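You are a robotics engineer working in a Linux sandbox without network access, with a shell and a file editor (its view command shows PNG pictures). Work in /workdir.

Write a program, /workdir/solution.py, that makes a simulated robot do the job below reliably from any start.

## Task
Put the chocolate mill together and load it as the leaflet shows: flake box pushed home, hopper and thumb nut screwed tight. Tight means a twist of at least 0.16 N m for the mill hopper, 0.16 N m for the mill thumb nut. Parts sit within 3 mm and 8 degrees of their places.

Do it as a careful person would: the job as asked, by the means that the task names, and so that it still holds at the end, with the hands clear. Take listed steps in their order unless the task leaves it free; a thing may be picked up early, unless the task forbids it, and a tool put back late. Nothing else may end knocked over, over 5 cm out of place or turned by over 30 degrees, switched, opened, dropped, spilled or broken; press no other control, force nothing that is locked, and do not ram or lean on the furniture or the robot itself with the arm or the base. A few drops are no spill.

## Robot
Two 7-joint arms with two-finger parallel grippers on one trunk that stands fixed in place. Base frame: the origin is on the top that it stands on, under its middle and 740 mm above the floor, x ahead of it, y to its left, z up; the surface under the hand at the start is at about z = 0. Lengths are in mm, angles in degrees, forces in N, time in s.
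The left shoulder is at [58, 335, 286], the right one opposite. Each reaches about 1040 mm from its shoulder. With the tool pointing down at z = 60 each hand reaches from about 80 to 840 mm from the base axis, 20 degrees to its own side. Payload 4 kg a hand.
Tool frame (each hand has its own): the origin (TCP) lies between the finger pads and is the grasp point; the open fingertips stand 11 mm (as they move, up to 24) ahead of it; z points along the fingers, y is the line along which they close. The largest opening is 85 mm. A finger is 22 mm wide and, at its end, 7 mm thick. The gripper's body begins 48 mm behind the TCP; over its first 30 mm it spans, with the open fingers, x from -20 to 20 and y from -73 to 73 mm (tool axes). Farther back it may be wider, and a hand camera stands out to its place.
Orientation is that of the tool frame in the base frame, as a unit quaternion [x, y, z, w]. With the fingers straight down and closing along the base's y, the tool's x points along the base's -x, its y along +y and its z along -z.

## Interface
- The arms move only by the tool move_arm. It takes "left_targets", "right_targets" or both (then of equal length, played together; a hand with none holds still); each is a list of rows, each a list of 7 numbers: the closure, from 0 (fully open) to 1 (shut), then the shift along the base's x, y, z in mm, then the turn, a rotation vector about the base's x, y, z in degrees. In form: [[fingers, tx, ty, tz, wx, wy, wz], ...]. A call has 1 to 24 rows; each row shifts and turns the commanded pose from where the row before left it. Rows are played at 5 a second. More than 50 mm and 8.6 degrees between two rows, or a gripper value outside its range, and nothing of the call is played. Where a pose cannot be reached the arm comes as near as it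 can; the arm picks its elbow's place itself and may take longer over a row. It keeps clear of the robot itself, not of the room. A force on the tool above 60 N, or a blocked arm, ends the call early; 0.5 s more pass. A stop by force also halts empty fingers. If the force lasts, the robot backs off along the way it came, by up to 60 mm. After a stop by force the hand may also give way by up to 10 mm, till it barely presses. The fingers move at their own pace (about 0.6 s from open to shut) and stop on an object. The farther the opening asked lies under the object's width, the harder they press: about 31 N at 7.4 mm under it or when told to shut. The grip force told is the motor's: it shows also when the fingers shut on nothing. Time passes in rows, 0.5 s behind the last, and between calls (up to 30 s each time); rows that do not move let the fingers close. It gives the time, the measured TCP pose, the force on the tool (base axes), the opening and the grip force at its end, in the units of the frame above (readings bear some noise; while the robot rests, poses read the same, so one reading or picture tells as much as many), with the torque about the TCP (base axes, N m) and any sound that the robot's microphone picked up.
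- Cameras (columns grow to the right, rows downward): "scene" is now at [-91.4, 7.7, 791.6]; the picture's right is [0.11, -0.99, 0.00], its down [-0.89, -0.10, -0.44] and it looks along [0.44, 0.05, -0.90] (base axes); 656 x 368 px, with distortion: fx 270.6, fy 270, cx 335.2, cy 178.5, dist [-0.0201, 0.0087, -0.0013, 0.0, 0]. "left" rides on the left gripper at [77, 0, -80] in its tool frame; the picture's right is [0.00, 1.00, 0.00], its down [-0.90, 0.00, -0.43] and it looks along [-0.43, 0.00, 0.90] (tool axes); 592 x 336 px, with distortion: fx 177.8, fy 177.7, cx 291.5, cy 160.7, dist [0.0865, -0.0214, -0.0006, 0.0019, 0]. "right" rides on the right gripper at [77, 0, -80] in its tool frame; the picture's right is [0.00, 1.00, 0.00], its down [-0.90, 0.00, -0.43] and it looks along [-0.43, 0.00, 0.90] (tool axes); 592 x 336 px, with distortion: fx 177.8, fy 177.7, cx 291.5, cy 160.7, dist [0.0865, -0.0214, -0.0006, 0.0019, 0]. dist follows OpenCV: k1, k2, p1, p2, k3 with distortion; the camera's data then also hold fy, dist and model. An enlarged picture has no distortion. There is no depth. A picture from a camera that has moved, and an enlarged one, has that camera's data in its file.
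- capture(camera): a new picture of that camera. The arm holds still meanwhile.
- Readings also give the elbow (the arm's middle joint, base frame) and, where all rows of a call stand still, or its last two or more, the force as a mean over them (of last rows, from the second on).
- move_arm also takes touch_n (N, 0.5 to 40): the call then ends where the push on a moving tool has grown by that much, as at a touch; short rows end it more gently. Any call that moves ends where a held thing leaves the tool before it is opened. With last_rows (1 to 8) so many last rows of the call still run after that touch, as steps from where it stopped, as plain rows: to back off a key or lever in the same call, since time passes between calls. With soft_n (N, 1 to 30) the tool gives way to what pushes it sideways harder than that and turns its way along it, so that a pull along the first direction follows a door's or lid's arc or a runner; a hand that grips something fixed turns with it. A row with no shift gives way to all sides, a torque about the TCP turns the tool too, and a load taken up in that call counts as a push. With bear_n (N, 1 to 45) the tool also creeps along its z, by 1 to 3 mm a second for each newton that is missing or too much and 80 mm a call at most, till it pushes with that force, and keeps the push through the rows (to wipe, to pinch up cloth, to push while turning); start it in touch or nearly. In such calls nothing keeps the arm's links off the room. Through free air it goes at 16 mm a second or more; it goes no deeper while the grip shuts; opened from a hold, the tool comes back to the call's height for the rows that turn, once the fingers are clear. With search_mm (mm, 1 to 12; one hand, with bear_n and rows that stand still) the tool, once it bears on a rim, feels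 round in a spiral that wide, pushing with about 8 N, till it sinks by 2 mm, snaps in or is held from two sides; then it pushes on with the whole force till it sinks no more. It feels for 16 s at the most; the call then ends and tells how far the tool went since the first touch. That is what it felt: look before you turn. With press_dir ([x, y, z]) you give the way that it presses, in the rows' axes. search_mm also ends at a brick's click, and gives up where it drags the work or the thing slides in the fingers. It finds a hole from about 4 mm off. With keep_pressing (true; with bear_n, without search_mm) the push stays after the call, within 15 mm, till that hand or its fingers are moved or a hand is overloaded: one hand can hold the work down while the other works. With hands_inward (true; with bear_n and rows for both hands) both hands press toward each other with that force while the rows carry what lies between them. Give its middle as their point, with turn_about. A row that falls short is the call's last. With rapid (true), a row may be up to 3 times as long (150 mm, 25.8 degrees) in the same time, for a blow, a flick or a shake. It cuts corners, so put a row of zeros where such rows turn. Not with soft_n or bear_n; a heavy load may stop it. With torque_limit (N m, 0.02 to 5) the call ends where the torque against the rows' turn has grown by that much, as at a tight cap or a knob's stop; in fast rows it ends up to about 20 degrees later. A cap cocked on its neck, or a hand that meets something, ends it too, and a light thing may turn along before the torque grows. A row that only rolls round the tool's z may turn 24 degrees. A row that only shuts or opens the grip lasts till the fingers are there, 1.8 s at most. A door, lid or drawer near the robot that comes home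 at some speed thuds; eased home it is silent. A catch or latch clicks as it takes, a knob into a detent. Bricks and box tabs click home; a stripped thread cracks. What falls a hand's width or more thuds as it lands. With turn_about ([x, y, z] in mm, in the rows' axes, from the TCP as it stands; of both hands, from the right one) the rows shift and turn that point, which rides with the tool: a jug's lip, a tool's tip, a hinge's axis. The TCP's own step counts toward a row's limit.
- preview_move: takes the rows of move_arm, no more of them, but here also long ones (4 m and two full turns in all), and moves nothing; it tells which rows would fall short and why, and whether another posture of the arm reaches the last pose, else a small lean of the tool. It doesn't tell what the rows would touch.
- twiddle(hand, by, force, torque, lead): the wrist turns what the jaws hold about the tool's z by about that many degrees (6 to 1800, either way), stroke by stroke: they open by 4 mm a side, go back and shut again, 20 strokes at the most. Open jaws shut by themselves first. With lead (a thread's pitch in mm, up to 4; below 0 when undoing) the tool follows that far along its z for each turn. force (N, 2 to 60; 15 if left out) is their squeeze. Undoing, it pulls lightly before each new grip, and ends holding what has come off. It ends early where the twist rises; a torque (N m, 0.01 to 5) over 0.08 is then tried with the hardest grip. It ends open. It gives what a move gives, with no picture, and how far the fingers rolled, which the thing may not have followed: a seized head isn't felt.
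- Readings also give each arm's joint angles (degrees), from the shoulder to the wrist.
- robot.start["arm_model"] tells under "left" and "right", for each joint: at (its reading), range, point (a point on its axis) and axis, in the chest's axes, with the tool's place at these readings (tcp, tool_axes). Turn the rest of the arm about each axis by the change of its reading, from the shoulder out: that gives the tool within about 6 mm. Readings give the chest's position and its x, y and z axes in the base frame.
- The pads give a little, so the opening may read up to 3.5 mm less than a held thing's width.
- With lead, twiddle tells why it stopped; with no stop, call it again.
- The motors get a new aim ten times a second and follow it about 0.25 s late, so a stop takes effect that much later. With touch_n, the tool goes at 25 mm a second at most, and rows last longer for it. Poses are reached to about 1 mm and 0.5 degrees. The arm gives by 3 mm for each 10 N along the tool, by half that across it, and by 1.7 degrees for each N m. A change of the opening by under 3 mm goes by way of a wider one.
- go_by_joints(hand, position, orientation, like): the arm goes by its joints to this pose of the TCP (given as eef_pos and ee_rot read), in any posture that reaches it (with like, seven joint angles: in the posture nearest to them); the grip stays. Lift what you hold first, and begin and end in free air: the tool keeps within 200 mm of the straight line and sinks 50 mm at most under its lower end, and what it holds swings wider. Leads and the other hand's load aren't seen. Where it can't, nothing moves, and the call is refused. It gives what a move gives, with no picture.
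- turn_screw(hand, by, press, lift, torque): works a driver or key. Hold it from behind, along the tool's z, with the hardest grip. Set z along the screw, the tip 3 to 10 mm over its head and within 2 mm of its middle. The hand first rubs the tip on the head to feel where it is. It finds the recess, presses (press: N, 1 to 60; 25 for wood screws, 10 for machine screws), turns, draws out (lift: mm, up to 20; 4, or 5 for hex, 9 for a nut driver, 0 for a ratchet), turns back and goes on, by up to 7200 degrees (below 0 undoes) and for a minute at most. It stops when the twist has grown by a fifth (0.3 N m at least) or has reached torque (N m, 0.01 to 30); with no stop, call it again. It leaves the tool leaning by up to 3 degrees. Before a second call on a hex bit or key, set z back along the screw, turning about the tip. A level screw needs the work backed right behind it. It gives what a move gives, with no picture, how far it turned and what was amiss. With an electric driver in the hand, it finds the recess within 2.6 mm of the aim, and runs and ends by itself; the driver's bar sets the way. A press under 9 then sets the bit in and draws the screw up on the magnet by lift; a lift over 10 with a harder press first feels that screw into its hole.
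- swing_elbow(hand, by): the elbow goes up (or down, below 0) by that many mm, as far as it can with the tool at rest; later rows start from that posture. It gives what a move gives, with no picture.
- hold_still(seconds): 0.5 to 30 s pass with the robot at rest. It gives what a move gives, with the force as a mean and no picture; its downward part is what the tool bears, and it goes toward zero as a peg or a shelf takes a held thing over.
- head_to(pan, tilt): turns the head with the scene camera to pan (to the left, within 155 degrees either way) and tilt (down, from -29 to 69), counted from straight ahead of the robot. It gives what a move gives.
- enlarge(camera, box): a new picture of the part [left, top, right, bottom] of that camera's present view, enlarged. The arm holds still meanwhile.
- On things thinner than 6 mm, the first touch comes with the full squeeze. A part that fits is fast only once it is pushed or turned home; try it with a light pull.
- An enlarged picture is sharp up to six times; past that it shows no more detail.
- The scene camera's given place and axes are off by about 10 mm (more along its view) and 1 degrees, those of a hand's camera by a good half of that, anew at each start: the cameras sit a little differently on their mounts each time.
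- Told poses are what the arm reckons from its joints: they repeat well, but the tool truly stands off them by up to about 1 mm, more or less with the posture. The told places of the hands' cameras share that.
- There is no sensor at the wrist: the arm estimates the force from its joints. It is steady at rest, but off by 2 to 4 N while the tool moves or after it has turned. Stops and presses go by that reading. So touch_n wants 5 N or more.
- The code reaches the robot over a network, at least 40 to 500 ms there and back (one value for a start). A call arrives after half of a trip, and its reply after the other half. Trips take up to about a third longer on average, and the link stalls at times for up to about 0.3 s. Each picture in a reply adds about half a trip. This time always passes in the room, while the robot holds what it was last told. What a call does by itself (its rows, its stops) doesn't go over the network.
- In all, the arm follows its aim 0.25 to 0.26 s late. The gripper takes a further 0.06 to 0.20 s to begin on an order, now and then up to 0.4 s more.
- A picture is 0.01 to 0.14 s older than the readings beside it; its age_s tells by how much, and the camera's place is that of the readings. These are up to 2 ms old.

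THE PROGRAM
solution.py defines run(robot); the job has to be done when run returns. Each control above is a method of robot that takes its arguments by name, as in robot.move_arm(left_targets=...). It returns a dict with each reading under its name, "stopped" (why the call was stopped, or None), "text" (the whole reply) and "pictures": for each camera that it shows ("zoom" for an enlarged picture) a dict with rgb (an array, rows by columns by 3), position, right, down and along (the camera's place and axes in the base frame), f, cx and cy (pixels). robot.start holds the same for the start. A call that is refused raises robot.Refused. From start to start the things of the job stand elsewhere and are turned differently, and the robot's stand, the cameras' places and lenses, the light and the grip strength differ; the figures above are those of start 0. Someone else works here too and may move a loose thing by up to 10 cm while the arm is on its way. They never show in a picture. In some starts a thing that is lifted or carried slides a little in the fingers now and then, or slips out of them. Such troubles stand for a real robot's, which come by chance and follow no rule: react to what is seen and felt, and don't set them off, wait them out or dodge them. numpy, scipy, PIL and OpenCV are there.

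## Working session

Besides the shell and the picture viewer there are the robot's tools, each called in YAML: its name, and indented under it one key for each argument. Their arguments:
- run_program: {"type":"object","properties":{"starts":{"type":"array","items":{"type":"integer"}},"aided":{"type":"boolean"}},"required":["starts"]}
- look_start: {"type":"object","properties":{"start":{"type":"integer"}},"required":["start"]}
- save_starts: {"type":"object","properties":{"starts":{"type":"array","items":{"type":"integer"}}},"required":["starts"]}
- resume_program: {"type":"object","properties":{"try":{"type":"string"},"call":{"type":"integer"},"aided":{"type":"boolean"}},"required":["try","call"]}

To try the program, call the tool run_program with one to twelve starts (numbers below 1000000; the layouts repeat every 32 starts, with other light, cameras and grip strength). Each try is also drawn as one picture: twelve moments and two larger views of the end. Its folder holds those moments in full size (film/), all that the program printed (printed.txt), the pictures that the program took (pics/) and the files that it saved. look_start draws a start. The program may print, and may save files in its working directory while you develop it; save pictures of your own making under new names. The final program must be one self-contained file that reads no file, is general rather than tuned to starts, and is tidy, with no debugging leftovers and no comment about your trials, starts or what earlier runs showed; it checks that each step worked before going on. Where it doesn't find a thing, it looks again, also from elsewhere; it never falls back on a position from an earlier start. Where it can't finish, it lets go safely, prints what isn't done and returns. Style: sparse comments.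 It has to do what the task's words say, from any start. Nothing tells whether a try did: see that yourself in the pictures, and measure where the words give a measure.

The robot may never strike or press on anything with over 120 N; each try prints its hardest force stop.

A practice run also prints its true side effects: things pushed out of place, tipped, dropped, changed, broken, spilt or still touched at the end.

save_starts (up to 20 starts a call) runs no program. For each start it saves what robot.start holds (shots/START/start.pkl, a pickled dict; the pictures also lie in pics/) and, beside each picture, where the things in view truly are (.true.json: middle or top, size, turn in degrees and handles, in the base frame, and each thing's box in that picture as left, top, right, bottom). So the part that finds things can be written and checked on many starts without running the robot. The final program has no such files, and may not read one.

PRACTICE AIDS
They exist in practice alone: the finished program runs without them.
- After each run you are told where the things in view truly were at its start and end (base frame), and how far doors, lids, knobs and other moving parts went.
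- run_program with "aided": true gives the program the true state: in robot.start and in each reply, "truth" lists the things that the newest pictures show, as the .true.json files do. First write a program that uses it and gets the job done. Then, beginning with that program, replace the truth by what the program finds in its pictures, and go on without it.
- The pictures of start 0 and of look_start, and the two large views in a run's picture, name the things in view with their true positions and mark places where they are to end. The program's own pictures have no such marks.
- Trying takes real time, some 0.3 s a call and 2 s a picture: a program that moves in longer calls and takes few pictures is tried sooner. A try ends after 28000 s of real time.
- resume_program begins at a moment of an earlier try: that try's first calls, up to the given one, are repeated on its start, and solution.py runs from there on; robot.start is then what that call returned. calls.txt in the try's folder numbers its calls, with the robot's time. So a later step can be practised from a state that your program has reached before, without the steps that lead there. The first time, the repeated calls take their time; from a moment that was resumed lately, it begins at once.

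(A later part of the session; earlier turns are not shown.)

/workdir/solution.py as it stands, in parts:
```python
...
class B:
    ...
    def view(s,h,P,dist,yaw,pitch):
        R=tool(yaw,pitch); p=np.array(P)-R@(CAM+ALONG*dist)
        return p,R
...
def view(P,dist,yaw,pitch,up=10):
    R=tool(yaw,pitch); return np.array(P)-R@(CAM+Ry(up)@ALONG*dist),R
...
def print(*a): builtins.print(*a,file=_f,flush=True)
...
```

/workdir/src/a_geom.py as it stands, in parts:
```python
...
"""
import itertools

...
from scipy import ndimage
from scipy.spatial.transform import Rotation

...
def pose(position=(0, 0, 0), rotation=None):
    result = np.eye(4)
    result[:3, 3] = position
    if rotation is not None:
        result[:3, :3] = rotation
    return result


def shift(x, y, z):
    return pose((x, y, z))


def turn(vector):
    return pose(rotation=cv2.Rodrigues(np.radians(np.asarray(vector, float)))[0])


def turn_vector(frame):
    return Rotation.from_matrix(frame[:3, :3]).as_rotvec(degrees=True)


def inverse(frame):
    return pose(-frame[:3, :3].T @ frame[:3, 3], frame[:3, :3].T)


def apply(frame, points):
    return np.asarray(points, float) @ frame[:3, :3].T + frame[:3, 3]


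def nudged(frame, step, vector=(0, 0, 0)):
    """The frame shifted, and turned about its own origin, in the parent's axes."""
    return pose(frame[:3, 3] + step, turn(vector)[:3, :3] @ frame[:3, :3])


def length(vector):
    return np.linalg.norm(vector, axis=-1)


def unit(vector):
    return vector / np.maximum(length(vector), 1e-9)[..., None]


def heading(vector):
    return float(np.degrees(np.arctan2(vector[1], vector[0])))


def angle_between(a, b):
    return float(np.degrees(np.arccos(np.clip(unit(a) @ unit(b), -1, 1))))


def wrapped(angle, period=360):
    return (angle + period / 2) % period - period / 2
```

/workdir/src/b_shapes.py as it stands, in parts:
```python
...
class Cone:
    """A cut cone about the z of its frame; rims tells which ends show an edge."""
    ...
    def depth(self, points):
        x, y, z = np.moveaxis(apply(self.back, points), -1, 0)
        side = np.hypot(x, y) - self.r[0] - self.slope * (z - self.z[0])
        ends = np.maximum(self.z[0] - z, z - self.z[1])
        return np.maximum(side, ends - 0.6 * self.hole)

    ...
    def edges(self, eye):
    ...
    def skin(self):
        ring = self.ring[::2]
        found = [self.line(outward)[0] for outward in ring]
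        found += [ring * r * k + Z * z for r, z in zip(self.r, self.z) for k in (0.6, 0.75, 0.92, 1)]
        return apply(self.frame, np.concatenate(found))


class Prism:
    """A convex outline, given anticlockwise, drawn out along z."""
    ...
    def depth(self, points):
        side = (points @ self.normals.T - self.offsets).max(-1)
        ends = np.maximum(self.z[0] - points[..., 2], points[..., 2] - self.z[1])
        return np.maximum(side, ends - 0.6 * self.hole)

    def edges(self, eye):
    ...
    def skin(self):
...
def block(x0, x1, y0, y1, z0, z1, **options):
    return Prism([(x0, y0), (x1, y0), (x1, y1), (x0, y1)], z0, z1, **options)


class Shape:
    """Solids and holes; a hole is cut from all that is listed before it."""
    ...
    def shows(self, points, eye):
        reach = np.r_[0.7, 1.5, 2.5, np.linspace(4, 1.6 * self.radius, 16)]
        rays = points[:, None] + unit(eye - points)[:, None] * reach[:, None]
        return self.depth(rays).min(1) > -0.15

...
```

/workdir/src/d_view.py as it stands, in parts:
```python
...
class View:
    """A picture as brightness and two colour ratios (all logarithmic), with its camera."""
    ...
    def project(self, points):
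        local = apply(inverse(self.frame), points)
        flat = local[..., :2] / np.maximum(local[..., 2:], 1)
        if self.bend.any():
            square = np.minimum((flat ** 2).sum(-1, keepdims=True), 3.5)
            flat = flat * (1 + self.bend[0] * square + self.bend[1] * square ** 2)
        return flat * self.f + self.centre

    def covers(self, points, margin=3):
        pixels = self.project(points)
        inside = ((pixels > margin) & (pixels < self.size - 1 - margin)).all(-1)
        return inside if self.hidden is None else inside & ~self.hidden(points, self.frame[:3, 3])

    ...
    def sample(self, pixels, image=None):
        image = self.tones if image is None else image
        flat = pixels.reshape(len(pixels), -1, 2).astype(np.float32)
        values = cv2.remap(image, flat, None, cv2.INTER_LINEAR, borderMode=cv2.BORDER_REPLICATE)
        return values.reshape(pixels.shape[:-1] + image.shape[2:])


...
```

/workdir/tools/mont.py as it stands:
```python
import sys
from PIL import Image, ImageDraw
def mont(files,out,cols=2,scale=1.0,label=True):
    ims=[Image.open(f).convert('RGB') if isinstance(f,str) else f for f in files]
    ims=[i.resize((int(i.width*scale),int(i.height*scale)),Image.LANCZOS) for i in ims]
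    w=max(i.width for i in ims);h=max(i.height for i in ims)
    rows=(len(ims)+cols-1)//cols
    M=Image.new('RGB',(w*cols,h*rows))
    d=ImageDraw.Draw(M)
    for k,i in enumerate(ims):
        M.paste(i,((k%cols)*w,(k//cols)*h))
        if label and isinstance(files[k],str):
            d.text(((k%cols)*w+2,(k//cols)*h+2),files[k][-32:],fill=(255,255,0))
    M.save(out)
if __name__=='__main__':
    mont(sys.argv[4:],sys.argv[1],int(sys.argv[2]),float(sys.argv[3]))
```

View /workdir/tmp/a.png

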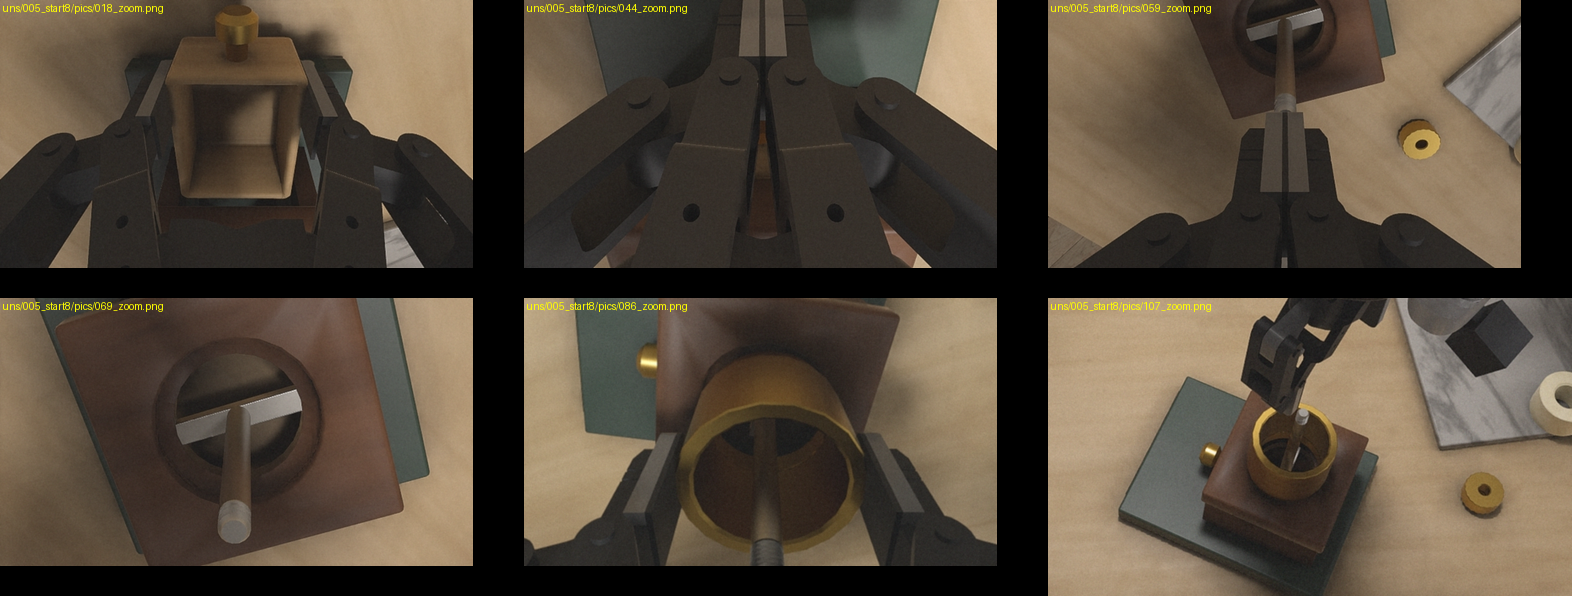

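```bash
cd /workdir
cat > src/c_parts.py <<'EOF'
# ---------------------------------------------------------------- the things

DOWN = turn(X * 180)
MOUNT = shift(77, 0, -80) @ turn(Y * -25.47) @ turn(Z * 90)
PALM = 48

# Heights and depths in the base's own frame: z is the spindle, the drawer opens to -y.
DECK, HOUSING_FRONT, HOUSING_TOP, HOPPER_RIM, SPINDLE_TIP = 16, -47, 70, 112, 153
BOX_HALF, BOX_KNOB_END, BOX_KNOB_HEIGHT, CRANK_THROW = 39.4, -61, 19, 61.6


def fingertip(width):
    """How far the fingertips stand ahead of the TCP at that opening."""
    return float(np.sqrt(57.15 ** 2 - (width / 2 - 4.9) ** 2)) - 32.5


def hand_shape(width):
    half, tip = width / 2, fingertip(width)
    pieces = [block(-20, 20, -45, 45, -78, -PALM, spacing=5), block(-14, 14, -73, 73, -95, -55, spacing=5),
              block(-38, 38, -40, 40, -142, -78, spacing=8), block(57, 108, -22, 22, -120, -69, spacing=5),
              block(-78, 44, -46, 46, -190, -140, spacing=8)]
    for reach, inner, outer, back, front in ((11, 0, 7.5, 38, 0), (8, 0, 15, 45, 16), (19.5, 0, 16, 60, 37),
                                             (14, 8, 33, 62, 43)):
        pieces += [block(-reach, reach, *sorted((side * (half + inner), side * (half + outer))),
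                         tip - back, tip - front, spacing=3.5) for side in (-1, 1)]
    for side in (-1, 1):
        pieces.append(block(-19.5, 19.5, *sorted((side * (6 + 0.45 * half), side * (48 + 0.6 * half))),
                            -55, tip - 60, spacing=5))
    return Shape(*pieces)


class Grip:
    """A way to hold a part: the tool's pose in the part's frame, and the opening."""

    def __init__(self, width, point, spin, pitch, reach):
        self.width, self.pitch, self.reach = width, pitch, reach
        self.frame = (pose(point) @ turn(Z * spin) @ DOWN @ turn(Y * pitch)
                      @ shift(0, 0, reach - fingertip(width)))


def top_grips(width, point, lowest, spins, pitches):
    """Grips from above that leave the part bare below the given height."""
    return [Grip(width, point, spin, pitch,
                 (point[2] - lowest - 11 * abs(np.sin(np.radians(pitch)))) / np.cos(np.radians(pitch)))
            for pitch in pitches for spin in spins]


def side_grips(width, point, spins, reaches):
    """Grips from all round, to stand a part up or bring it within reach."""
    return [Grip(width, point, spin, pitch, reach)
            for pitch in range(-150, 151, 15) for spin in spins for reach in reaches]


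class Thing:
    """A thing on the table; frame is its pose, once it has been found."""

    def __init__(self, name, shape, paint, period=360, seat=None, rests=(), grips=(), spare_grips=()):
        self.name, self.shape, self.paint, self.period = name, shape, paint, period
        self.seat, self.rests, self.grips, self.spare_grips = seat, rests, grips, spare_grips
        self.frame, self.fitted = None, False

    @property
    def middle(self):
        return apply(self.frame, self.shape.middle)


def make_base():
    return Thing("base", Shape(
        block(-47, 47, -47, 47, 61.5, 69, rims=(0, 1), posts=False, spacing=4, paint="brown"),
        Cone(28.7, 28.7, 61.5, 69, hole=True),
        block(-47, 47, -47, 47, 54, 61.5, rims=(1, 0), posts=False, spacing=4, paint="brown"),
        Cone(21.9, 21.9, 54, 61.5, rims=(0, 1), hole=True),
        block(-44, -30, -44, 44, 14.5, 54, rims=(1, 0), spacing=5),
        block(30, 44, -44, 44, 14.5, 54, rims=(1, 0), spacing=5),
        block(-31, 31, 36, 44, 14.5, 54, rims=(1, 0), posts=False, spacing=5),
        block(-65, 65, -105, 60, 0, 14.5, spacing=5, paint="green"),
        block(-22, 22, -4, 4, 56, 60.5, rims=(0, 1), posts=False),
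        Cone(4, 4, 60.5, 150, rims=(0, 0)),
        Cone(3, 3, 150, SPINDLE_TIP, rims=(0, 1), count=16)), "green")


def make_parts():
    """The parts in the leaflet's order, each with its seat on the base."""
    round_spins, leans = range(0, 360, 15), (0, -10, 10, -20, 20)
    lying, flipped = turn(X * 90), turn(X * 180)
    pull, knob = shift(0, -BOX_HALF, BOX_KNOB_HEIGHT) @ lying, shift(CRANK_THROW, 0, 0)
    box = Thing("flake box", Shape(
        block(-28.5, 28.5, -BOX_HALF, BOX_HALF, 0, 35, paint="beech"),
        block(-25, 25, -35.8, 35.8, 4, 35, hole=True),
        block(-28.5, 28.5, -BOX_HALF, BOX_HALF, 0, 4, rims=(0, 0), posts=False),
        Cone(4.5, 4.5, 0, 11, (0, 0), pull),
        Cone(9, 9, 11, 18, (1, 0), pull, paint="brass", count=20),
        Cone(9, 6, 18, 21.5, (0, 1), pull, paint="brass", count=20)),
        "brass", 360, shift(0, -3.5, DECK), (turn(Y * 90), turn(Y * -90), turn(X * -90), flipped),
        top_grips(57, (0, -24, 25), 14, [-90], (0, -15)) + top_grips(57, (0, -24, 25), 12, [90], [30]),
        [g for y in (-20, 0, 20) for g in side_grips(57, (0, y, 22), (-90, 90), [8])])
    disc = Thing("grating disc", Shape(
        Cone(27, 27, 0, 1.8, rims=(0, 1), paint="steel", count=56),
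        Cone(8.9, 8.9, 1.8, 17.7, paint="steel", count=24),
        Cone(4.5, 4.5, 0, 17.7, hole=True, count=16)),
        "steel", 0, shift(0, 0, 62), (flipped, turn(X * 138)),
        top_grips(17.5, (0, 0, 14), 8, round_spins, leans),
        side_grips(17.5, (0, 0, 12), round_spins, [4]) + side_grips(53, (0, 0, 1), round_spins, [6]))
    hopper = Thing("hopper", Shape(
        Cone(29.2, 29.2, 11.3, 47.7, paint="brass"),
        Cone(27.1, 27.1, 0, 11.3, rims=(1, 0), paint="brass"),
        Cone(23.7, 23.7, 0, 47.7, hole=True)),
        "brass", 0, shift(0, 0, 64), (lying, flipped),
        top_grips(58, (0, 0, 41), 33, round_spins, [0]),
        side_grips(58, (0, 0, 32), round_spins, (12, 5)))
    wheel = Thing("chocolate wheel", Shape(
        Cone(22.6, 22.6, 0, 25.3, paint="cream"),
        Cone(10.3, 10.3, 0, 25.3, hole=True, count=28)),
        "cream", 0, shift(0, 0, 64), (lying,),
        top_grips(44, (0, 0, 23), 17, round_spins, leans),
        side_grips(44, (0, 0, 17), round_spins, (9, 4)))
    plate = Thing("press plate", Shape(
        Cone(22.7, 22.7, 0, 4.3, paint="black"),
        Cone(11.9, 11.9, 4.3, 39.2, rims=(0, 1), paint="black", count=24),
        block(-7.2, 7.2, -7.2, 7.2, 39.2, 50.7, spacing=2, paint="black"),
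        Cone(4.5, 4.5, 0, 50.7, hole=True, count=16)),
        "black", 90, shift(0, 0, 90), (turn(X * 107),),
        top_grips(14.4, (0, 0, 46), 40.5, range(0, 360, 90), leans),
        side_grips(23.5, (0, 0, 27), round_spins, (10, 5)))
    crank = Thing("crank", Shape(
        Prism([(-12.6, -12.9), (12.6, -12.9), (66.5, -7.4), (70.5, -3), (70.5, 3), (66.5, 7.4), (12.6, 12.9),
               (-12.6, 12.9)], 0, 11.7, paint="steel"),
        block(-7.9, 7.9, -7.9, 7.9, 0, 11.7, hole=True, spacing=2),
        Cone(4.8, 4.8, 11.7, 20.5, (0, 0), knob),
        Cone(9.9, 11, 20.5, 35.3, (1, 0), knob, paint="brown", count=24),
        Cone(11, 7, 35.3, 43, (0, 1), knob, paint="brown", count=20)),
        "brown", 360, shift(0, 0, 129.5), (turn(X * 86), turn(X * -86), turn(Y * 155)),
        top_grips(26, (3, 0, 7), 2.5, (0, 180), (0, -10, 10)),
        side_grips(21.5, (CRANK_THROW, 0, 30), round_spins, (8, 5))
        + side_grips(26, (3, 0, 6), (0, 180), [4]))
    nut = Thing("thumb nut", Shape(
        Cone(14.9, 14.9, 4.3, 15.4, paint="brass"),
        Cone(10, 10, 0, 4.3, rims=(0, 0)),
        Cone(4.2, 4.2, 0, 15.4, hole=True, count=20)),
        "brass", 0, shift(0, 0, 141.5), (lying, flipped),
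        top_grips(29.5, (0, 0, 11), 5, round_spins, [0]),
        side_grips(29.5, (0, 0, 11), round_spins, (4, 1)))
    return box, disc, hopper, wheel, plate, crank, nut


BOARD = Shape(block(-100, 100, -100, 100, 0, 8, spacing=8))
LEAFLET = Shape(block(-210, 210, 0, 297, -40, 0, rims=(0, 1), posts=False, spacing=12))
LEAFLET_LEAN = turn(Z * -90) @ turn(X * 63)
TRUNK = Shape(Cone(52, 52, 0, 60), block(-60, 72, -28, 28, 0, 140, spacing=30),
              block(-160, 30, -35, 35, 0, 850, spacing=90))


EOF
cat > src/f_arm.py <<'EOF'
# ---------------------------------------------------------------- arms

UPPER_ARM, FOREARM, WRIST_TO_TCP, LINK_RADIUS = 420.8, 314.4, 309.5, 48
JOINT_LOW = np.array([-170, -120, -170, 8, -170, 10, -171])
JOINT_HIGH = np.array([170, 120, 170, 143, 170, 115, 171])
JOINT_SIGNS = {"left": np.array([-1, 1, 1, 1, 1, 1, 1]), "right": np.array([1, 1, -1, 1, -1, 1, -1])}


class Setback(Exception):
    """A step went wrong and may be tried again."""


def chain(shoulder, angles):
    """The tool's pose, and each joint's place and axis."""
    frame, places, axes = pose(shoulder), [], []
    for axis, angle, link in zip((Z, Y, Z, Y, Z, Y, Z), angles, (0, 0, UPPER_ARM, 0, FOREARM, 0, WRIST_TO_TCP)):
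        places.append(frame[:3, 3])
        axes.append(frame[:3, :3] @ axis)
        frame = frame @ turn(axis * angle) @ shift(0, 0, link)
    return frame * (-1, -1, 1, 1), np.array(places), np.array(axes)


def posture(shoulder, tool, swivel=0):
    """Joint angles for a tool pose, the elbow swivelled so far from straight up."""
    wrist = apply(tool, -Z * WRIST_TO_TCP) - shoulder
    span, line = np.clip(length(wrist), 120, UPPER_ARM + FOREARM - 0.01), unit(wrist)
    up = apply(turn(line * swivel), unit(Z - line * line[2]))
    along = (UPPER_ARM ** 2 - FOREARM ** 2 + span ** 2) / (2 * span)
    upper = unit(line * along + up * np.sqrt(UPPER_ARM ** 2 - along ** 2))
    hinge = np.cross(up, line)
    rest = np.stack([np.cross(hinge, upper), hinge, upper], 1)
    first = min((ball_angles(rest, sign) for sign in (1, -1)), key=lambda angles: abs(angles[2]))
    bend = angle_between(upper, line * span - upper * UPPER_ARM)
    rest = (rest @ turn(Y * bend)[:3, :3]).T @ tool[:3, :3] * (-1, -1, 1)
    return np.r_[first, bend, ball_angles(rest, 1)]


def ball_angles(rotation, sign):
    """Turns about z, y and z that make up a rotation."""
    first, second = heading(sign * rotation[:, 2]), sign * angle_between(Z, rotation[:, 2])
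    return first, second, heading((turn(Z * first) @ turn(Y * second))[:3, :3].T @ rotation[:, 0])


def within_range(angles):
    return bool(((angles > JOINT_LOW) & (angles < JOINT_HIGH)).all())


def follow(shoulder, angles, tool):
    """The joints after a short step to that pose, with the least joint motion."""
    for _ in range(2):
        frame, places, axes = chain(shoulder, angles)
        slopes = np.c_[np.radians(np.cross(axes, frame[:3, 3] - places)), axes].T
        angles = angles + np.linalg.pinv(slopes) @ difference(frame, tool)
    return angles


def difference(start, end):
    return np.r_[end[:3, 3] - start[:3, 3], turn_vector(end @ inverse(start))]


def straight(start, end, step=45.0, angle=8.0):
    """Poses along the straight way, without the first."""
    change = difference(start, end)
    count = int(max(length(change[:3]) / step, length(change[3:]) / angle)) + 1
    return [nudged(start, change[:3] * k / count, change[3:] * k / count) for k in range(1, count + 1)]


class Arm:
    """One arm with its hand and camera; load is the part that it holds, at held in the tool's frame."""

    def __init__(self, robot, side, readings):
        self.robot, self.side, self.readings = robot, side, readings
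        self.shoulder = np.r_[robot.start["arm_model"][side]["point"][0][:2], robot.start["chest position"][2]]
        self.mount, self.calibrated = MOUNT, False
        self.opening, self.load, self.held = 85.0, None, None
        self.rest, self.palette = None, None

    def reading(self, name):
        return np.array(self.readings[f"{self.side}_{name}"], float)

    @property
    def tool(self):
        return pose(self.reading("eef_pos"), Rotation.from_quat(self.reading("ee_rot")).as_matrix())

    @property
    def angles(self):
        return self.reading("joint angles") * JOINT_SIGNS[self.side]

    @property
    def width(self):
        return float(self.reading("grip_width"))

    def call(self, control, **arguments):
        try:
            reply = getattr(self.robot, control)(**arguments)
        except self.robot.Refused as refusal:
            raise Setback(f"{control} was refused: {refusal}") from refusal
        self.readings.update(reply)
        return reply

    def play(self, changes, **options):
        """Plays shifts and turns as rows; gives why they were stopped, or None."""
        rows = [[float(np.clip(1 - self.opening / 85, 0, 1)), *map(float, change)] for change in changes]
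        for first in range(0, len(rows), 24):
            stopped = self.call("move_arm", **{f"{self.side}_targets": rows[first:first + 24]}, **options)["stopped"]
            if stopped:
                return stopped
        return None

    def trace(self, frames, **options):
        return self.play([difference(a, b) for a, b in zip([self.tool, *frames], frames)], **options)

    def go(self, *goals, step=45.0, **options):
        legs = zip([self.tool, *goals], goals)
        return self.trace([frame for start, end in legs for frame in straight(start, end, step)], **options)

    def set_opening(self, opening):
        self.opening = opening
        return self.play([np.zeros(6)])

    def take_posture(self, angles):
        tool = self.tool
        self.call("go_by_joints", hand=self.side, position=tool[:3, 3].tolist(),
                  orientation=Rotation.from_matrix(tool[:3, :3]).as_quat().tolist(),
                  like=(angles * JOINT_SIGNS[self.side]).tolist())

    def links(self, angles):
        """Points along the middle of the arm, from its foot to the gripper."""
        tool, places, _ = chain(self.shoulder, angles)
        knots = [self.shoulder * (1, 1, 0), places[0], places[3], places[5], apply(tool, -Z * 160)]
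        return np.concatenate([np.linspace(a, b, 10) for a, b in zip(knots, knots[1:])])

    def bulk(self):
        """Middles and radii of balls that cover the arm and its hand as they stand."""
        hand = apply(self.tool, [(0, -35, -20), (0, 35, -20), (0, -35, -70), (0, 35, -70), (0, 0, -115),
                                 (70, 0, -95), (-40, 0, -165)])
        return np.concatenate([self.links(self.angles), hand])


EOF
cat > src/g_room.py <<'EOF'
# ---------------------------------------------------------------- ways through the room

SWIVELS = (0, 15, -15, 30, -30)


@functools.cache
def hand_model(width):
    """The hand's shape at a whole number of mm, and points all over it."""
    shape = hand_shape(width)
    cells = np.round(shape.skin / np.where(shape.skin[:, 2:] > -20, 3, 8))
    return shape, shape.skin[np.unique(cells, axis=0, return_index=True)[1]]


class Room:
    """All that the arms have to keep clear of."""

    def __init__(self, arms, things):
        self.arms, self.things = arms, things
        self.walls, self.boards, self.leaflet = [], [], None

    def other(self, arm):
        return self.arms[arm is self.arms[0]]

    def wall_gap(self, points):
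        return np.min([offset - points @ normal for normal, offset in self.walls], 0)

    def fixture_gap(self, points):
        gap = np.minimum(self.wall_gap(points), TRUNK.depth(points))
        if self.leaflet is not None:
            gap = np.minimum(gap, LEAFLET.depth(apply(inverse(self.leaflet), points)))
        return gap

    def ground(self, points, spare=0.0):
        """The height of the table or board under each point."""
        height = np.zeros(points.shape[:-1])
        for board in self.boards:
            over = np.abs(apply(inverse(board), points)[..., :2]).max(-1) < BOARD.high[0] + spare
            height = np.where(over, BOARD.high[2], height)
        return height

    def thing_gap(self, points, ignore=()):
        gap = 40.0
        for thing in self.things:
            if thing.frame is not None and thing not in ignore:
                near = points[length(points - thing.middle) < thing.shape.radius + gap]
                if len(near):
                    gap = min(gap, thing.shape.depth(apply(inverse(thing.frame), near)).min())
        return gap

    def arm_is_clear(self, arm, angles, other_bulk):
        links = arm.links(angles)[12:]
        return (within_range(angles) and self.fixture_gap(links).min() > LINK_RADIUS + 22
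                and cdist(links, other_bulk).min() > 2 * LINK_RADIUS + 20
                and cdist(links[-12:], arm.links(angles)[:12]).min() > 2 * LINK_RADIUS + 10)

    def hand_gap(self, tool, width, load=None, ignore=()):
        """The room that the hand and its load have, less what fixtures need to spare."""
        points = hand_model(round(width))[1]
        points = apply(tool, points if load is None else np.concatenate([points, load]))
        if (points[:, 2] - self.ground(points, 2.5)).min() < 1.2:
            return -1.0
        sparse = points[::5]
        low = sparse[sparse[:, 2] < 340, :2]
        columns = min(length(low - arm.shoulder[:2]).min(initial=1e3) for arm in self.arms) - LINK_RADIUS
        return min(self.fixture_gap(sparse).min() - 12, columns - 12, self.thing_gap(points, ignore))

    def reaches(self, arm, tools):
        """Whether the arm can take all these poses while the other one rests."""
        other = self.other(arm)
        bulk = other.bulk(other.rest)
        return any(all(self.arm_is_clear(arm, posture(arm.shoulder, tool, swivel), bulk) for tool in tools)
                   for swivel in SWIVELS[:3])

    def sweep(self, arm, start, goal, roll):
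        """Poses on a way that turns each joint evenly, from a wrist roll near the given one."""
        first, last = posture(arm.shoulder, start), posture(arm.shoulder, goal)
        first[6] = roll + wrapped(first[6] - roll)
        dense = [chain(arm.shoulder, angles)[0] for angles in np.linspace(first, last, 25)]
        steps = np.array([difference(a, b) for a, b in zip(dense, dense[1:])])
        rows = np.r_[0, np.cumsum(np.maximum(length(steps[:, :3]) / 46, length(steps[:, 3:]) / 8) + 1e-6)]
        shares = np.interp(np.linspace(0, rows[-1], int(rows[-1]) + 2), rows, np.linspace(0, 1, 25))
        frames = [chain(arm.shoulder, first + share * (last - first))[0] for share in shares[1:-1]] + [goal]
        return [frame for a, b in zip([start, *frames], frames) for frame in straight(a, b, 49.5, 8.5)]

    def ways(self, arm, goal):
        """Ways to the goal on which the hand and its load stay clear, the lowest first."""
        start, width = arm.tool, arm.width if arm.load else max(arm.width, arm.opening)
        load = apply(arm.held, arm.load.shape.skin[::5]) if arm.load else None

        def gap(tool):
            return self.hand_gap(tool, width, load, [arm.load])

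        needs = [min(14, gap(end) - 2) for end in (start, goal)]
        lowest = min(start[2, 3], goal[2, 3])
        for height in [lowest] + [h for h in (130, 180, 230, 280, 340, 400) if h > lowest + 15]:
            high_start, high_goal = (nudged(end, Z * max(0, height - end[2, 3])) for end in (start, goal))
            way = straight(start, high_start) if height > start[2, 3] else []
            way += self.sweep(arm, high_start, high_goal, arm.angles[6])
            way += straight(high_goal, goal, 35) if height > goal[2, 3] else []
            dense = [frame for a, b in zip([start, *way], way) for frame in straight(a, b, 17, 5)]
            if all(gap(frame) > min(14, *(need + 0.15 * length(frame[:2, 3] - end[:2, 3])
                                          for need, end in zip(needs, (start, goal)))) for frame in dense):
                yield way

    def arm_follows(self, arm, angles, way):
        bulk = self.other(arm).bulk()
        cramped = not self.arm_is_clear(arm, angles, bulk)
        for count, frame in enumerate(way):
            angles = follow(arm.shoulder, angles, frame)
            clear = self.arm_is_clear(arm, angles, bulk)
            cramped = cramped and not clear and count < 3
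            if not clear and not cramped:
                return False
        return True

    def route(self, arm, goal, onward=()):
        """A way to the goal, and the posture to take first if the present one won't do."""
        beyond = [frame for a, b in zip([goal, *onward], onward) for frame in straight(a, b)]
        ways = []
        for way in self.ways(arm, goal):
            if self.arm_follows(arm, arm.angles, way + beyond):
                return way, None
            ways.append(way)
        bulk = self.other(arm).bulk()
        for swivel, way in itertools.product(SWIVELS, ways):
            angles = posture(arm.shoulder, arm.tool, swivel)
            if (abs(angles[6] - arm.angles[6]) < 90 and self.arm_is_clear(arm, angles, bulk)
                    and self.arm_follows(arm, angles, way + beyond)):
                return way, angles
        raise Setback(f"the {arm.side} arm finds no clear way")

    def travel(self, arm, goal, onward=()):
        """Takes the hand to the goal, in a posture that suits the onward poses too."""
        way, angles = self.route(arm, goal, onward)
        if angles is not None:
            arm.take_posture(angles)
            way = straight(arm.tool, way[0], 49.5, 8.5) + way[1:]
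        stopped = arm.trace(way)
        miss = difference(arm.tool, goal)
        if stopped or length(miss[:3]) > 6 or length(miss[3:]) > 3:
            raise Setback(f"the {arm.side} hand did not get there: {stopped or 'out of reach'}")


EOF
python3 - <<'EOF'
import re
p='src/f_arm.py';s=open(p).read()
s=s[:s.index('    def bulk(self):')]+'''    def bulk(self, angles=None):
        """Middles of balls, as thick as the links, that cover the arm and its hand."""
        angles = self.angles if angles is None else angles
        hand = [(0, -35, -20), (0, 35, -20), (0, -35, -70), (0, 35, -70), (0, 0, -115), (70, 0, -95), (-40, 0, -165)]
        return np.concatenate([self.links(angles), apply(chain(self.shoulder, angles)[0], hand)])


'''
open(p,'w').write(s)
p='src/a_geom.py';s=open(p).read()
s=s.replace('import itertools','import functools\nimport itertools').replace('from scipy.spatial.transform','from scipy.spatial.distance import cdist\nfrom scipy.spatial.transform')
open(p,'w').write(s)
EOF
cat > tools/lib.py <<'EOF'
import pickle,sys,glob,json,time,os
sys.path.insert(0,'/workdir/tools')
from mont import *
for _f in sorted(glob.glob('/workdir/src/*.py')): exec(compile(open(_f).read(),_f,'exec'))
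np.set_printoptions(precision=2,suppress=True,linewidth=170)
def draw(view,items,k=1,col=(0,255,255),d0=0.4):
    im=cv2.resize(view.rgb,None,fx=k,fy=k,interpolation=cv2.INTER_CUBIC)
    for sh,T in items:
        p,d=sh.edges(apply(inverse(T),view.frame[:3,3]))
        ok=view.covers(apply(T,p)); p,d=p[ok],d[ok]
        a=(view.project(apply(T,p-d0*d))+0.5)*k-0.5;b=(view.project(apply(T,p+d0*d))+0.5)*k-0.5
        for u,v in zip(a,b): cv2.line(im,tuple((u*16).astype(int).tolist()),tuple((v*16).astype(int).tolist()),col,1,cv2.LINE_AA,4)
    return Image.fromarray(im)
def shot(s):
    st=pickle.load(open(f'/workdir/shots/{s}/start.pkl','rb')); d={}
    for f in glob.glob(f'/workdir/shots/{s}/pics/*.true.json'):
        for t in json.load(open(f))['things']: d[t['name']]=t
    return st,d
EOF
cat > tmp/t.py <<'EOF'
exec(open('tools/lib.py').read())
for s in range(16):
    st,tr=shot(s); out=[]
    for c in ('scene','left','right'):
        v=View(st['pictures'][c])
        g=np.stack(np.meshgrid(np.arange(0,450,8.),np.arange(-400,400,8.),[0.]),-1).reshape(-1,3); g=g[v.covers(g)]
        t=v.sample(v.project(g)); y=t[:,2]; lo,hi=np.percentile(y,[5,85]); w=np.median(t[y>(lo+hi)/2],0); n=np.median(t[(y<lo+.25*(hi-lo))&(t[:,0]>w[0]-.5)],0)
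        out+= [w,(n-w)]
    print(s,*out)
print(len(hand_model(40)[1]))
EOF
python3 tmp/t.py 2>&1 | grep -v -i warn
```

```text
0 [4.96 0.29 0.35] [-0.12 -0.2  -0.24] [5.08 0.32 0.38] [-0.13 -0.2  -0.25] [5.13 0.28 0.35] [-0.15 -0.2  -0.25]
1 [5.09 0.25 0.38] [-0.05 -0.19 -0.25] [5.1  0.35 0.42] [ 0.01 -0.19 -0.25] [5.16 0.33 0.42] [ 0.11 -0.19 -0.25]
2 [4.95 0.23 0.25] [-0.   -0.2  -0.25] [4.96 0.34 0.32] [ 0.17 -0.23 -0.28] [4.98 0.38 0.32] [ 0.   -0.21 -0.24]
3 [4.85 0.4  0.4 ] [-0.13 -0.2  -0.24] [4.77 0.29 0.36] [ 0.06 -0.22 -0.24] [4.9  0.35 0.38] [-0.1  -0.2  -0.25]
4 [4.97 0.36 0.39] [-0.02 -0.2  -0.25] [5.   0.34 0.38] [ 0.24 -0.22 -0.27] [4.9  0.36 0.39] [ 0.02 -0.21 -0.26]
5 [5.01 0.3  0.3 ] [-0.06 -0.21 -0.25] [5.13 0.24 0.27] [ 0.11 -0.21 -0.26] [4.94 0.33 0.31] [ 0.03 -0.21 -0.25]
6 [5.06 0.31 0.32] [-0.18 -0.19 -0.24] [5.28 0.3  0.33] [-0.21 -0.18 -0.24] [5.19 0.29 0.34] [-0.2  -0.18 -0.24]
7 [4.89 0.24 0.25] [ 0.05 -0.2  -0.24] [4.82 0.2  0.26] [ 0.22 -0.2  -0.24] [5.09 0.24 0.26] [ 0.11 -0.19 -0.23]
8 [4.98 0.29 0.31] [-0.1  -0.2  -0.24] [5.08 0.24 0.32] [-0.05 -0.21 -0.26] [4.98 0.28 0.32] [-0.13 -0.19 -0.25]
9 [5.   0.23 0.33] [ 0.08 -0.2  -0.25] [5.16 0.28 0.36] [ 0.25 -0.2  -0.25] [5.02 0.24 0.34] [ 0.16 -0.19 -0.24]
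10 [4.92 0.32 0.45] [ 0.04 -0.2  -0.25] [5.13 0.32 0.4 ] [ 0.2  -0.18 -0.24] [4.92 0.34 0.44] [ 0.15 -0.21 -0.26]
11 [4.99 0.21 0.32] [-0.06 -0.2  -0.25] [5.17 0.22 0.33] [-0.08 -0.19 -0.25] [5.18 0.22 0.31] [-0.08 -0.21 -0.25]
12 [4.92 0.29 0.31] [-0.09 -0.2  -0.24] [4.93 0.28 0.32] [-0.01 -0.21 -0.25] [5.01 0.29 0.33] [-0.03 -0.21 -0.25]
13 [4.86 0.25 0.33] [ 0.02 -0.21 -0.26] [5.2  0.25 0.35] [-0.04 -0.2  -0.26] [5.19 0.2  0.34] [ 0.09 -0.21 -0.28]
14 [5.02 0.25 0.36] [-0.11 -0.2  -0.25] [5.13 0.2  0.32] [-0.14 -0.19 -0.25] [5.06 0.18 0.33] [-0.14 -0.2  -0.26]
15 [4.98 0.34 0.39] [-0.11 -0.2  -0.25] [4.9  0.36 0.42] [-0.01 -0.2  -0.25] [5.04 0.32 0.4 ] [-0.17 -0.2  -0.26]
1472
```

```bash
cd /workdir && cat >> tools/lib.py <<'EOF'
TRUE={'base':'chocolate mill base','flake box':'mill flake box','grating disc':'grating disc','hopper':'mill hopper','chocolate wheel':'white chocolate wheel','press plate':'mill press plate','crank':'mill crank','thumb nut':'mill thumb nut'}
def true_frame(th,t): return pose(t['centre'])@turn(Z*t['yaw'])@pose(-th.shape.middle)
EOF
cat > tmp/t.py <<'EOF'
exec(open('tools/lib.py').read())
import collections
things=[make_base(),*make_parts()]
C=collections.defaultdict(list)
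def wood(v):
    g=np.stack(np.meshgrid(np.arange(0,450,8.),np.arange(-400,400,8.),[0.]),-1).reshape(-1,3); g=g[v.covers(g)]
    t=v.sample(v.project(g)); y=t[:,2]; lo,hi=np.percentile(y,[5,85]); return np.median(t[y>(lo+hi)/2],0)
def add(v,w,tr,tag):
    for th in things:
        t=tr.get(TRUE[th.name])
        if not t: continue
        T=true_frame(th,t)
        if not v.covers(apply(T,th.shape.middle),40): continue
        if t['tilt']: T=T@pose(th.shape.middle)@turn(Y*(11 if th.name=='flake box' else -6))@pose(-th.shape.middle)
        rng=np.random.default_rng(0)
        T,s=max((fit(th.shape,nudged(T,rng.normal(0,7,3)*(k>0)),[v],blurs=(4,2,1),give=(9,9,9,1,1,3)) for k in range(14)),key=lambda a:a[1])
        if s<.55: continue
        vis=th.shape.shows(th.shape.skin,apply(inverse(T),v.frame[:3,3]))&v.covers(apply(T,th.shape.skin))
        for p in set(th.shape.paints)-{''}:
            P=th.shape.skin[vis&(th.shape.paints==p)]
            if len(P): C[th.name,p].append(v.sample(v.project(apply(T,P)))-w)
st,tr=shot(0); W={c:wood(View(st['pictures'][c])) for c in st['pictures']}
for l in pickle.load(open('runs/004_start0/log.pkl','rb'))[1:-1]:
    if l['tag'] not in('tip','well'): add(View(l['pic']),W[l['hand']],tr,'h')
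for i in range(6,12):
    p=json.load(open(f'runs/001_start0/pics/{i:03d}_zoom.json')); p['rgb']=np.array(Image.open(f'runs/001_start0/pics/{i:03d}_zoom.png')); add(View(p),W['scene'],tr,'s')
for k,v in C.items(): print(k,len(v),*np.percentile(np.concatenate(v),[15,50,85],axis=0))
O=[]
for s in (0,2,3,7,8,9,10,13):
    st,tr=shot(s); v=View(st['pictures']['scene']); w=wood(v)
    g=np.stack([*np.meshgrid(np.arange(1000,-100,-5.),np.arange(950,-950,-5.),indexing='ij'),np.zeros((220,380))],-1)
    t=v.sample(v.project(g))-w
    im=np.stack([np.exp(-.5*((t[...,1]/.06)**2+(t[...,2]/.08)**2)),np.exp(-.5*(((t[...,1]+.2)/.06)**2+((t[...,2]+.25)/.07)**2)),np.clip(-t[...,0],0,1)],-1)*v.covers(g)[...,None]
    O.append(Image.fromarray((im*255).astype(np.uint8)))
mont(O,'tmp/a.png',4)
EOF
python3 tmp/t.py 2>&1 | grep -v -i warn
```

```text
('base', np.str_('brown')) 6 [-0.69  0.04 -0.13] [-0.44  0.18 -0.06] [-0.3   0.25 -0.01]
('base', np.str_('green')) 6 [-0.76 -0.44 -0.24] [-0.49 -0.34 -0.19] [-0.31 -0.14 -0.08]
('press plate', np.str_('black')) 4 [-0.93 -0.23 -0.3 ] [-0.7  -0.19 -0.26] [-0.48 -0.07 -0.13]
('thumb nut', np.str_('brass')) 3 [-0.51  0.13  0.26] [-0.4   0.16  0.5 ] [-0.2   0.31  0.59]
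('chocolate wheel', np.str_('cream')) 5 [-0.15 -0.16 -0.11] [ 0.08 -0.07 -0.02] [ 0.32 -0.01  0.05]
('crank', np.str_('brown')) 4 [-0.78 -0.06 -0.21] [-0.57  0.17 -0.09] [-0.16  0.24 -0.03]
('crank', np.str_('steel')) 4 [-0.29 -0.25 -0.31] [-0.03 -0.17 -0.24] [ 0.35 -0.01 -0.04]
('flake box', np.str_('brass')) 4 [-0.57  0.08  0.13] [-0.43  0.18  0.44] [-0.21  0.31  0.53]
('flake box', np.str_('beech')) 4 [-0.42  0.03  0.03] [-0.19  0.09  0.1 ] [0.05 0.15 0.16]
('grating disc', np.str_('steel')) 2 [-0.26 -0.16 -0.2 ] [-0.03 -0.14 -0.19] [ 0.05 -0.07 -0.12]
('hopper', np.str_('brass')) 3 [-0.58  0.11  0.2 ] [-0.44  0.19  0.4 ] [-0.25  0.31  0.58]
```

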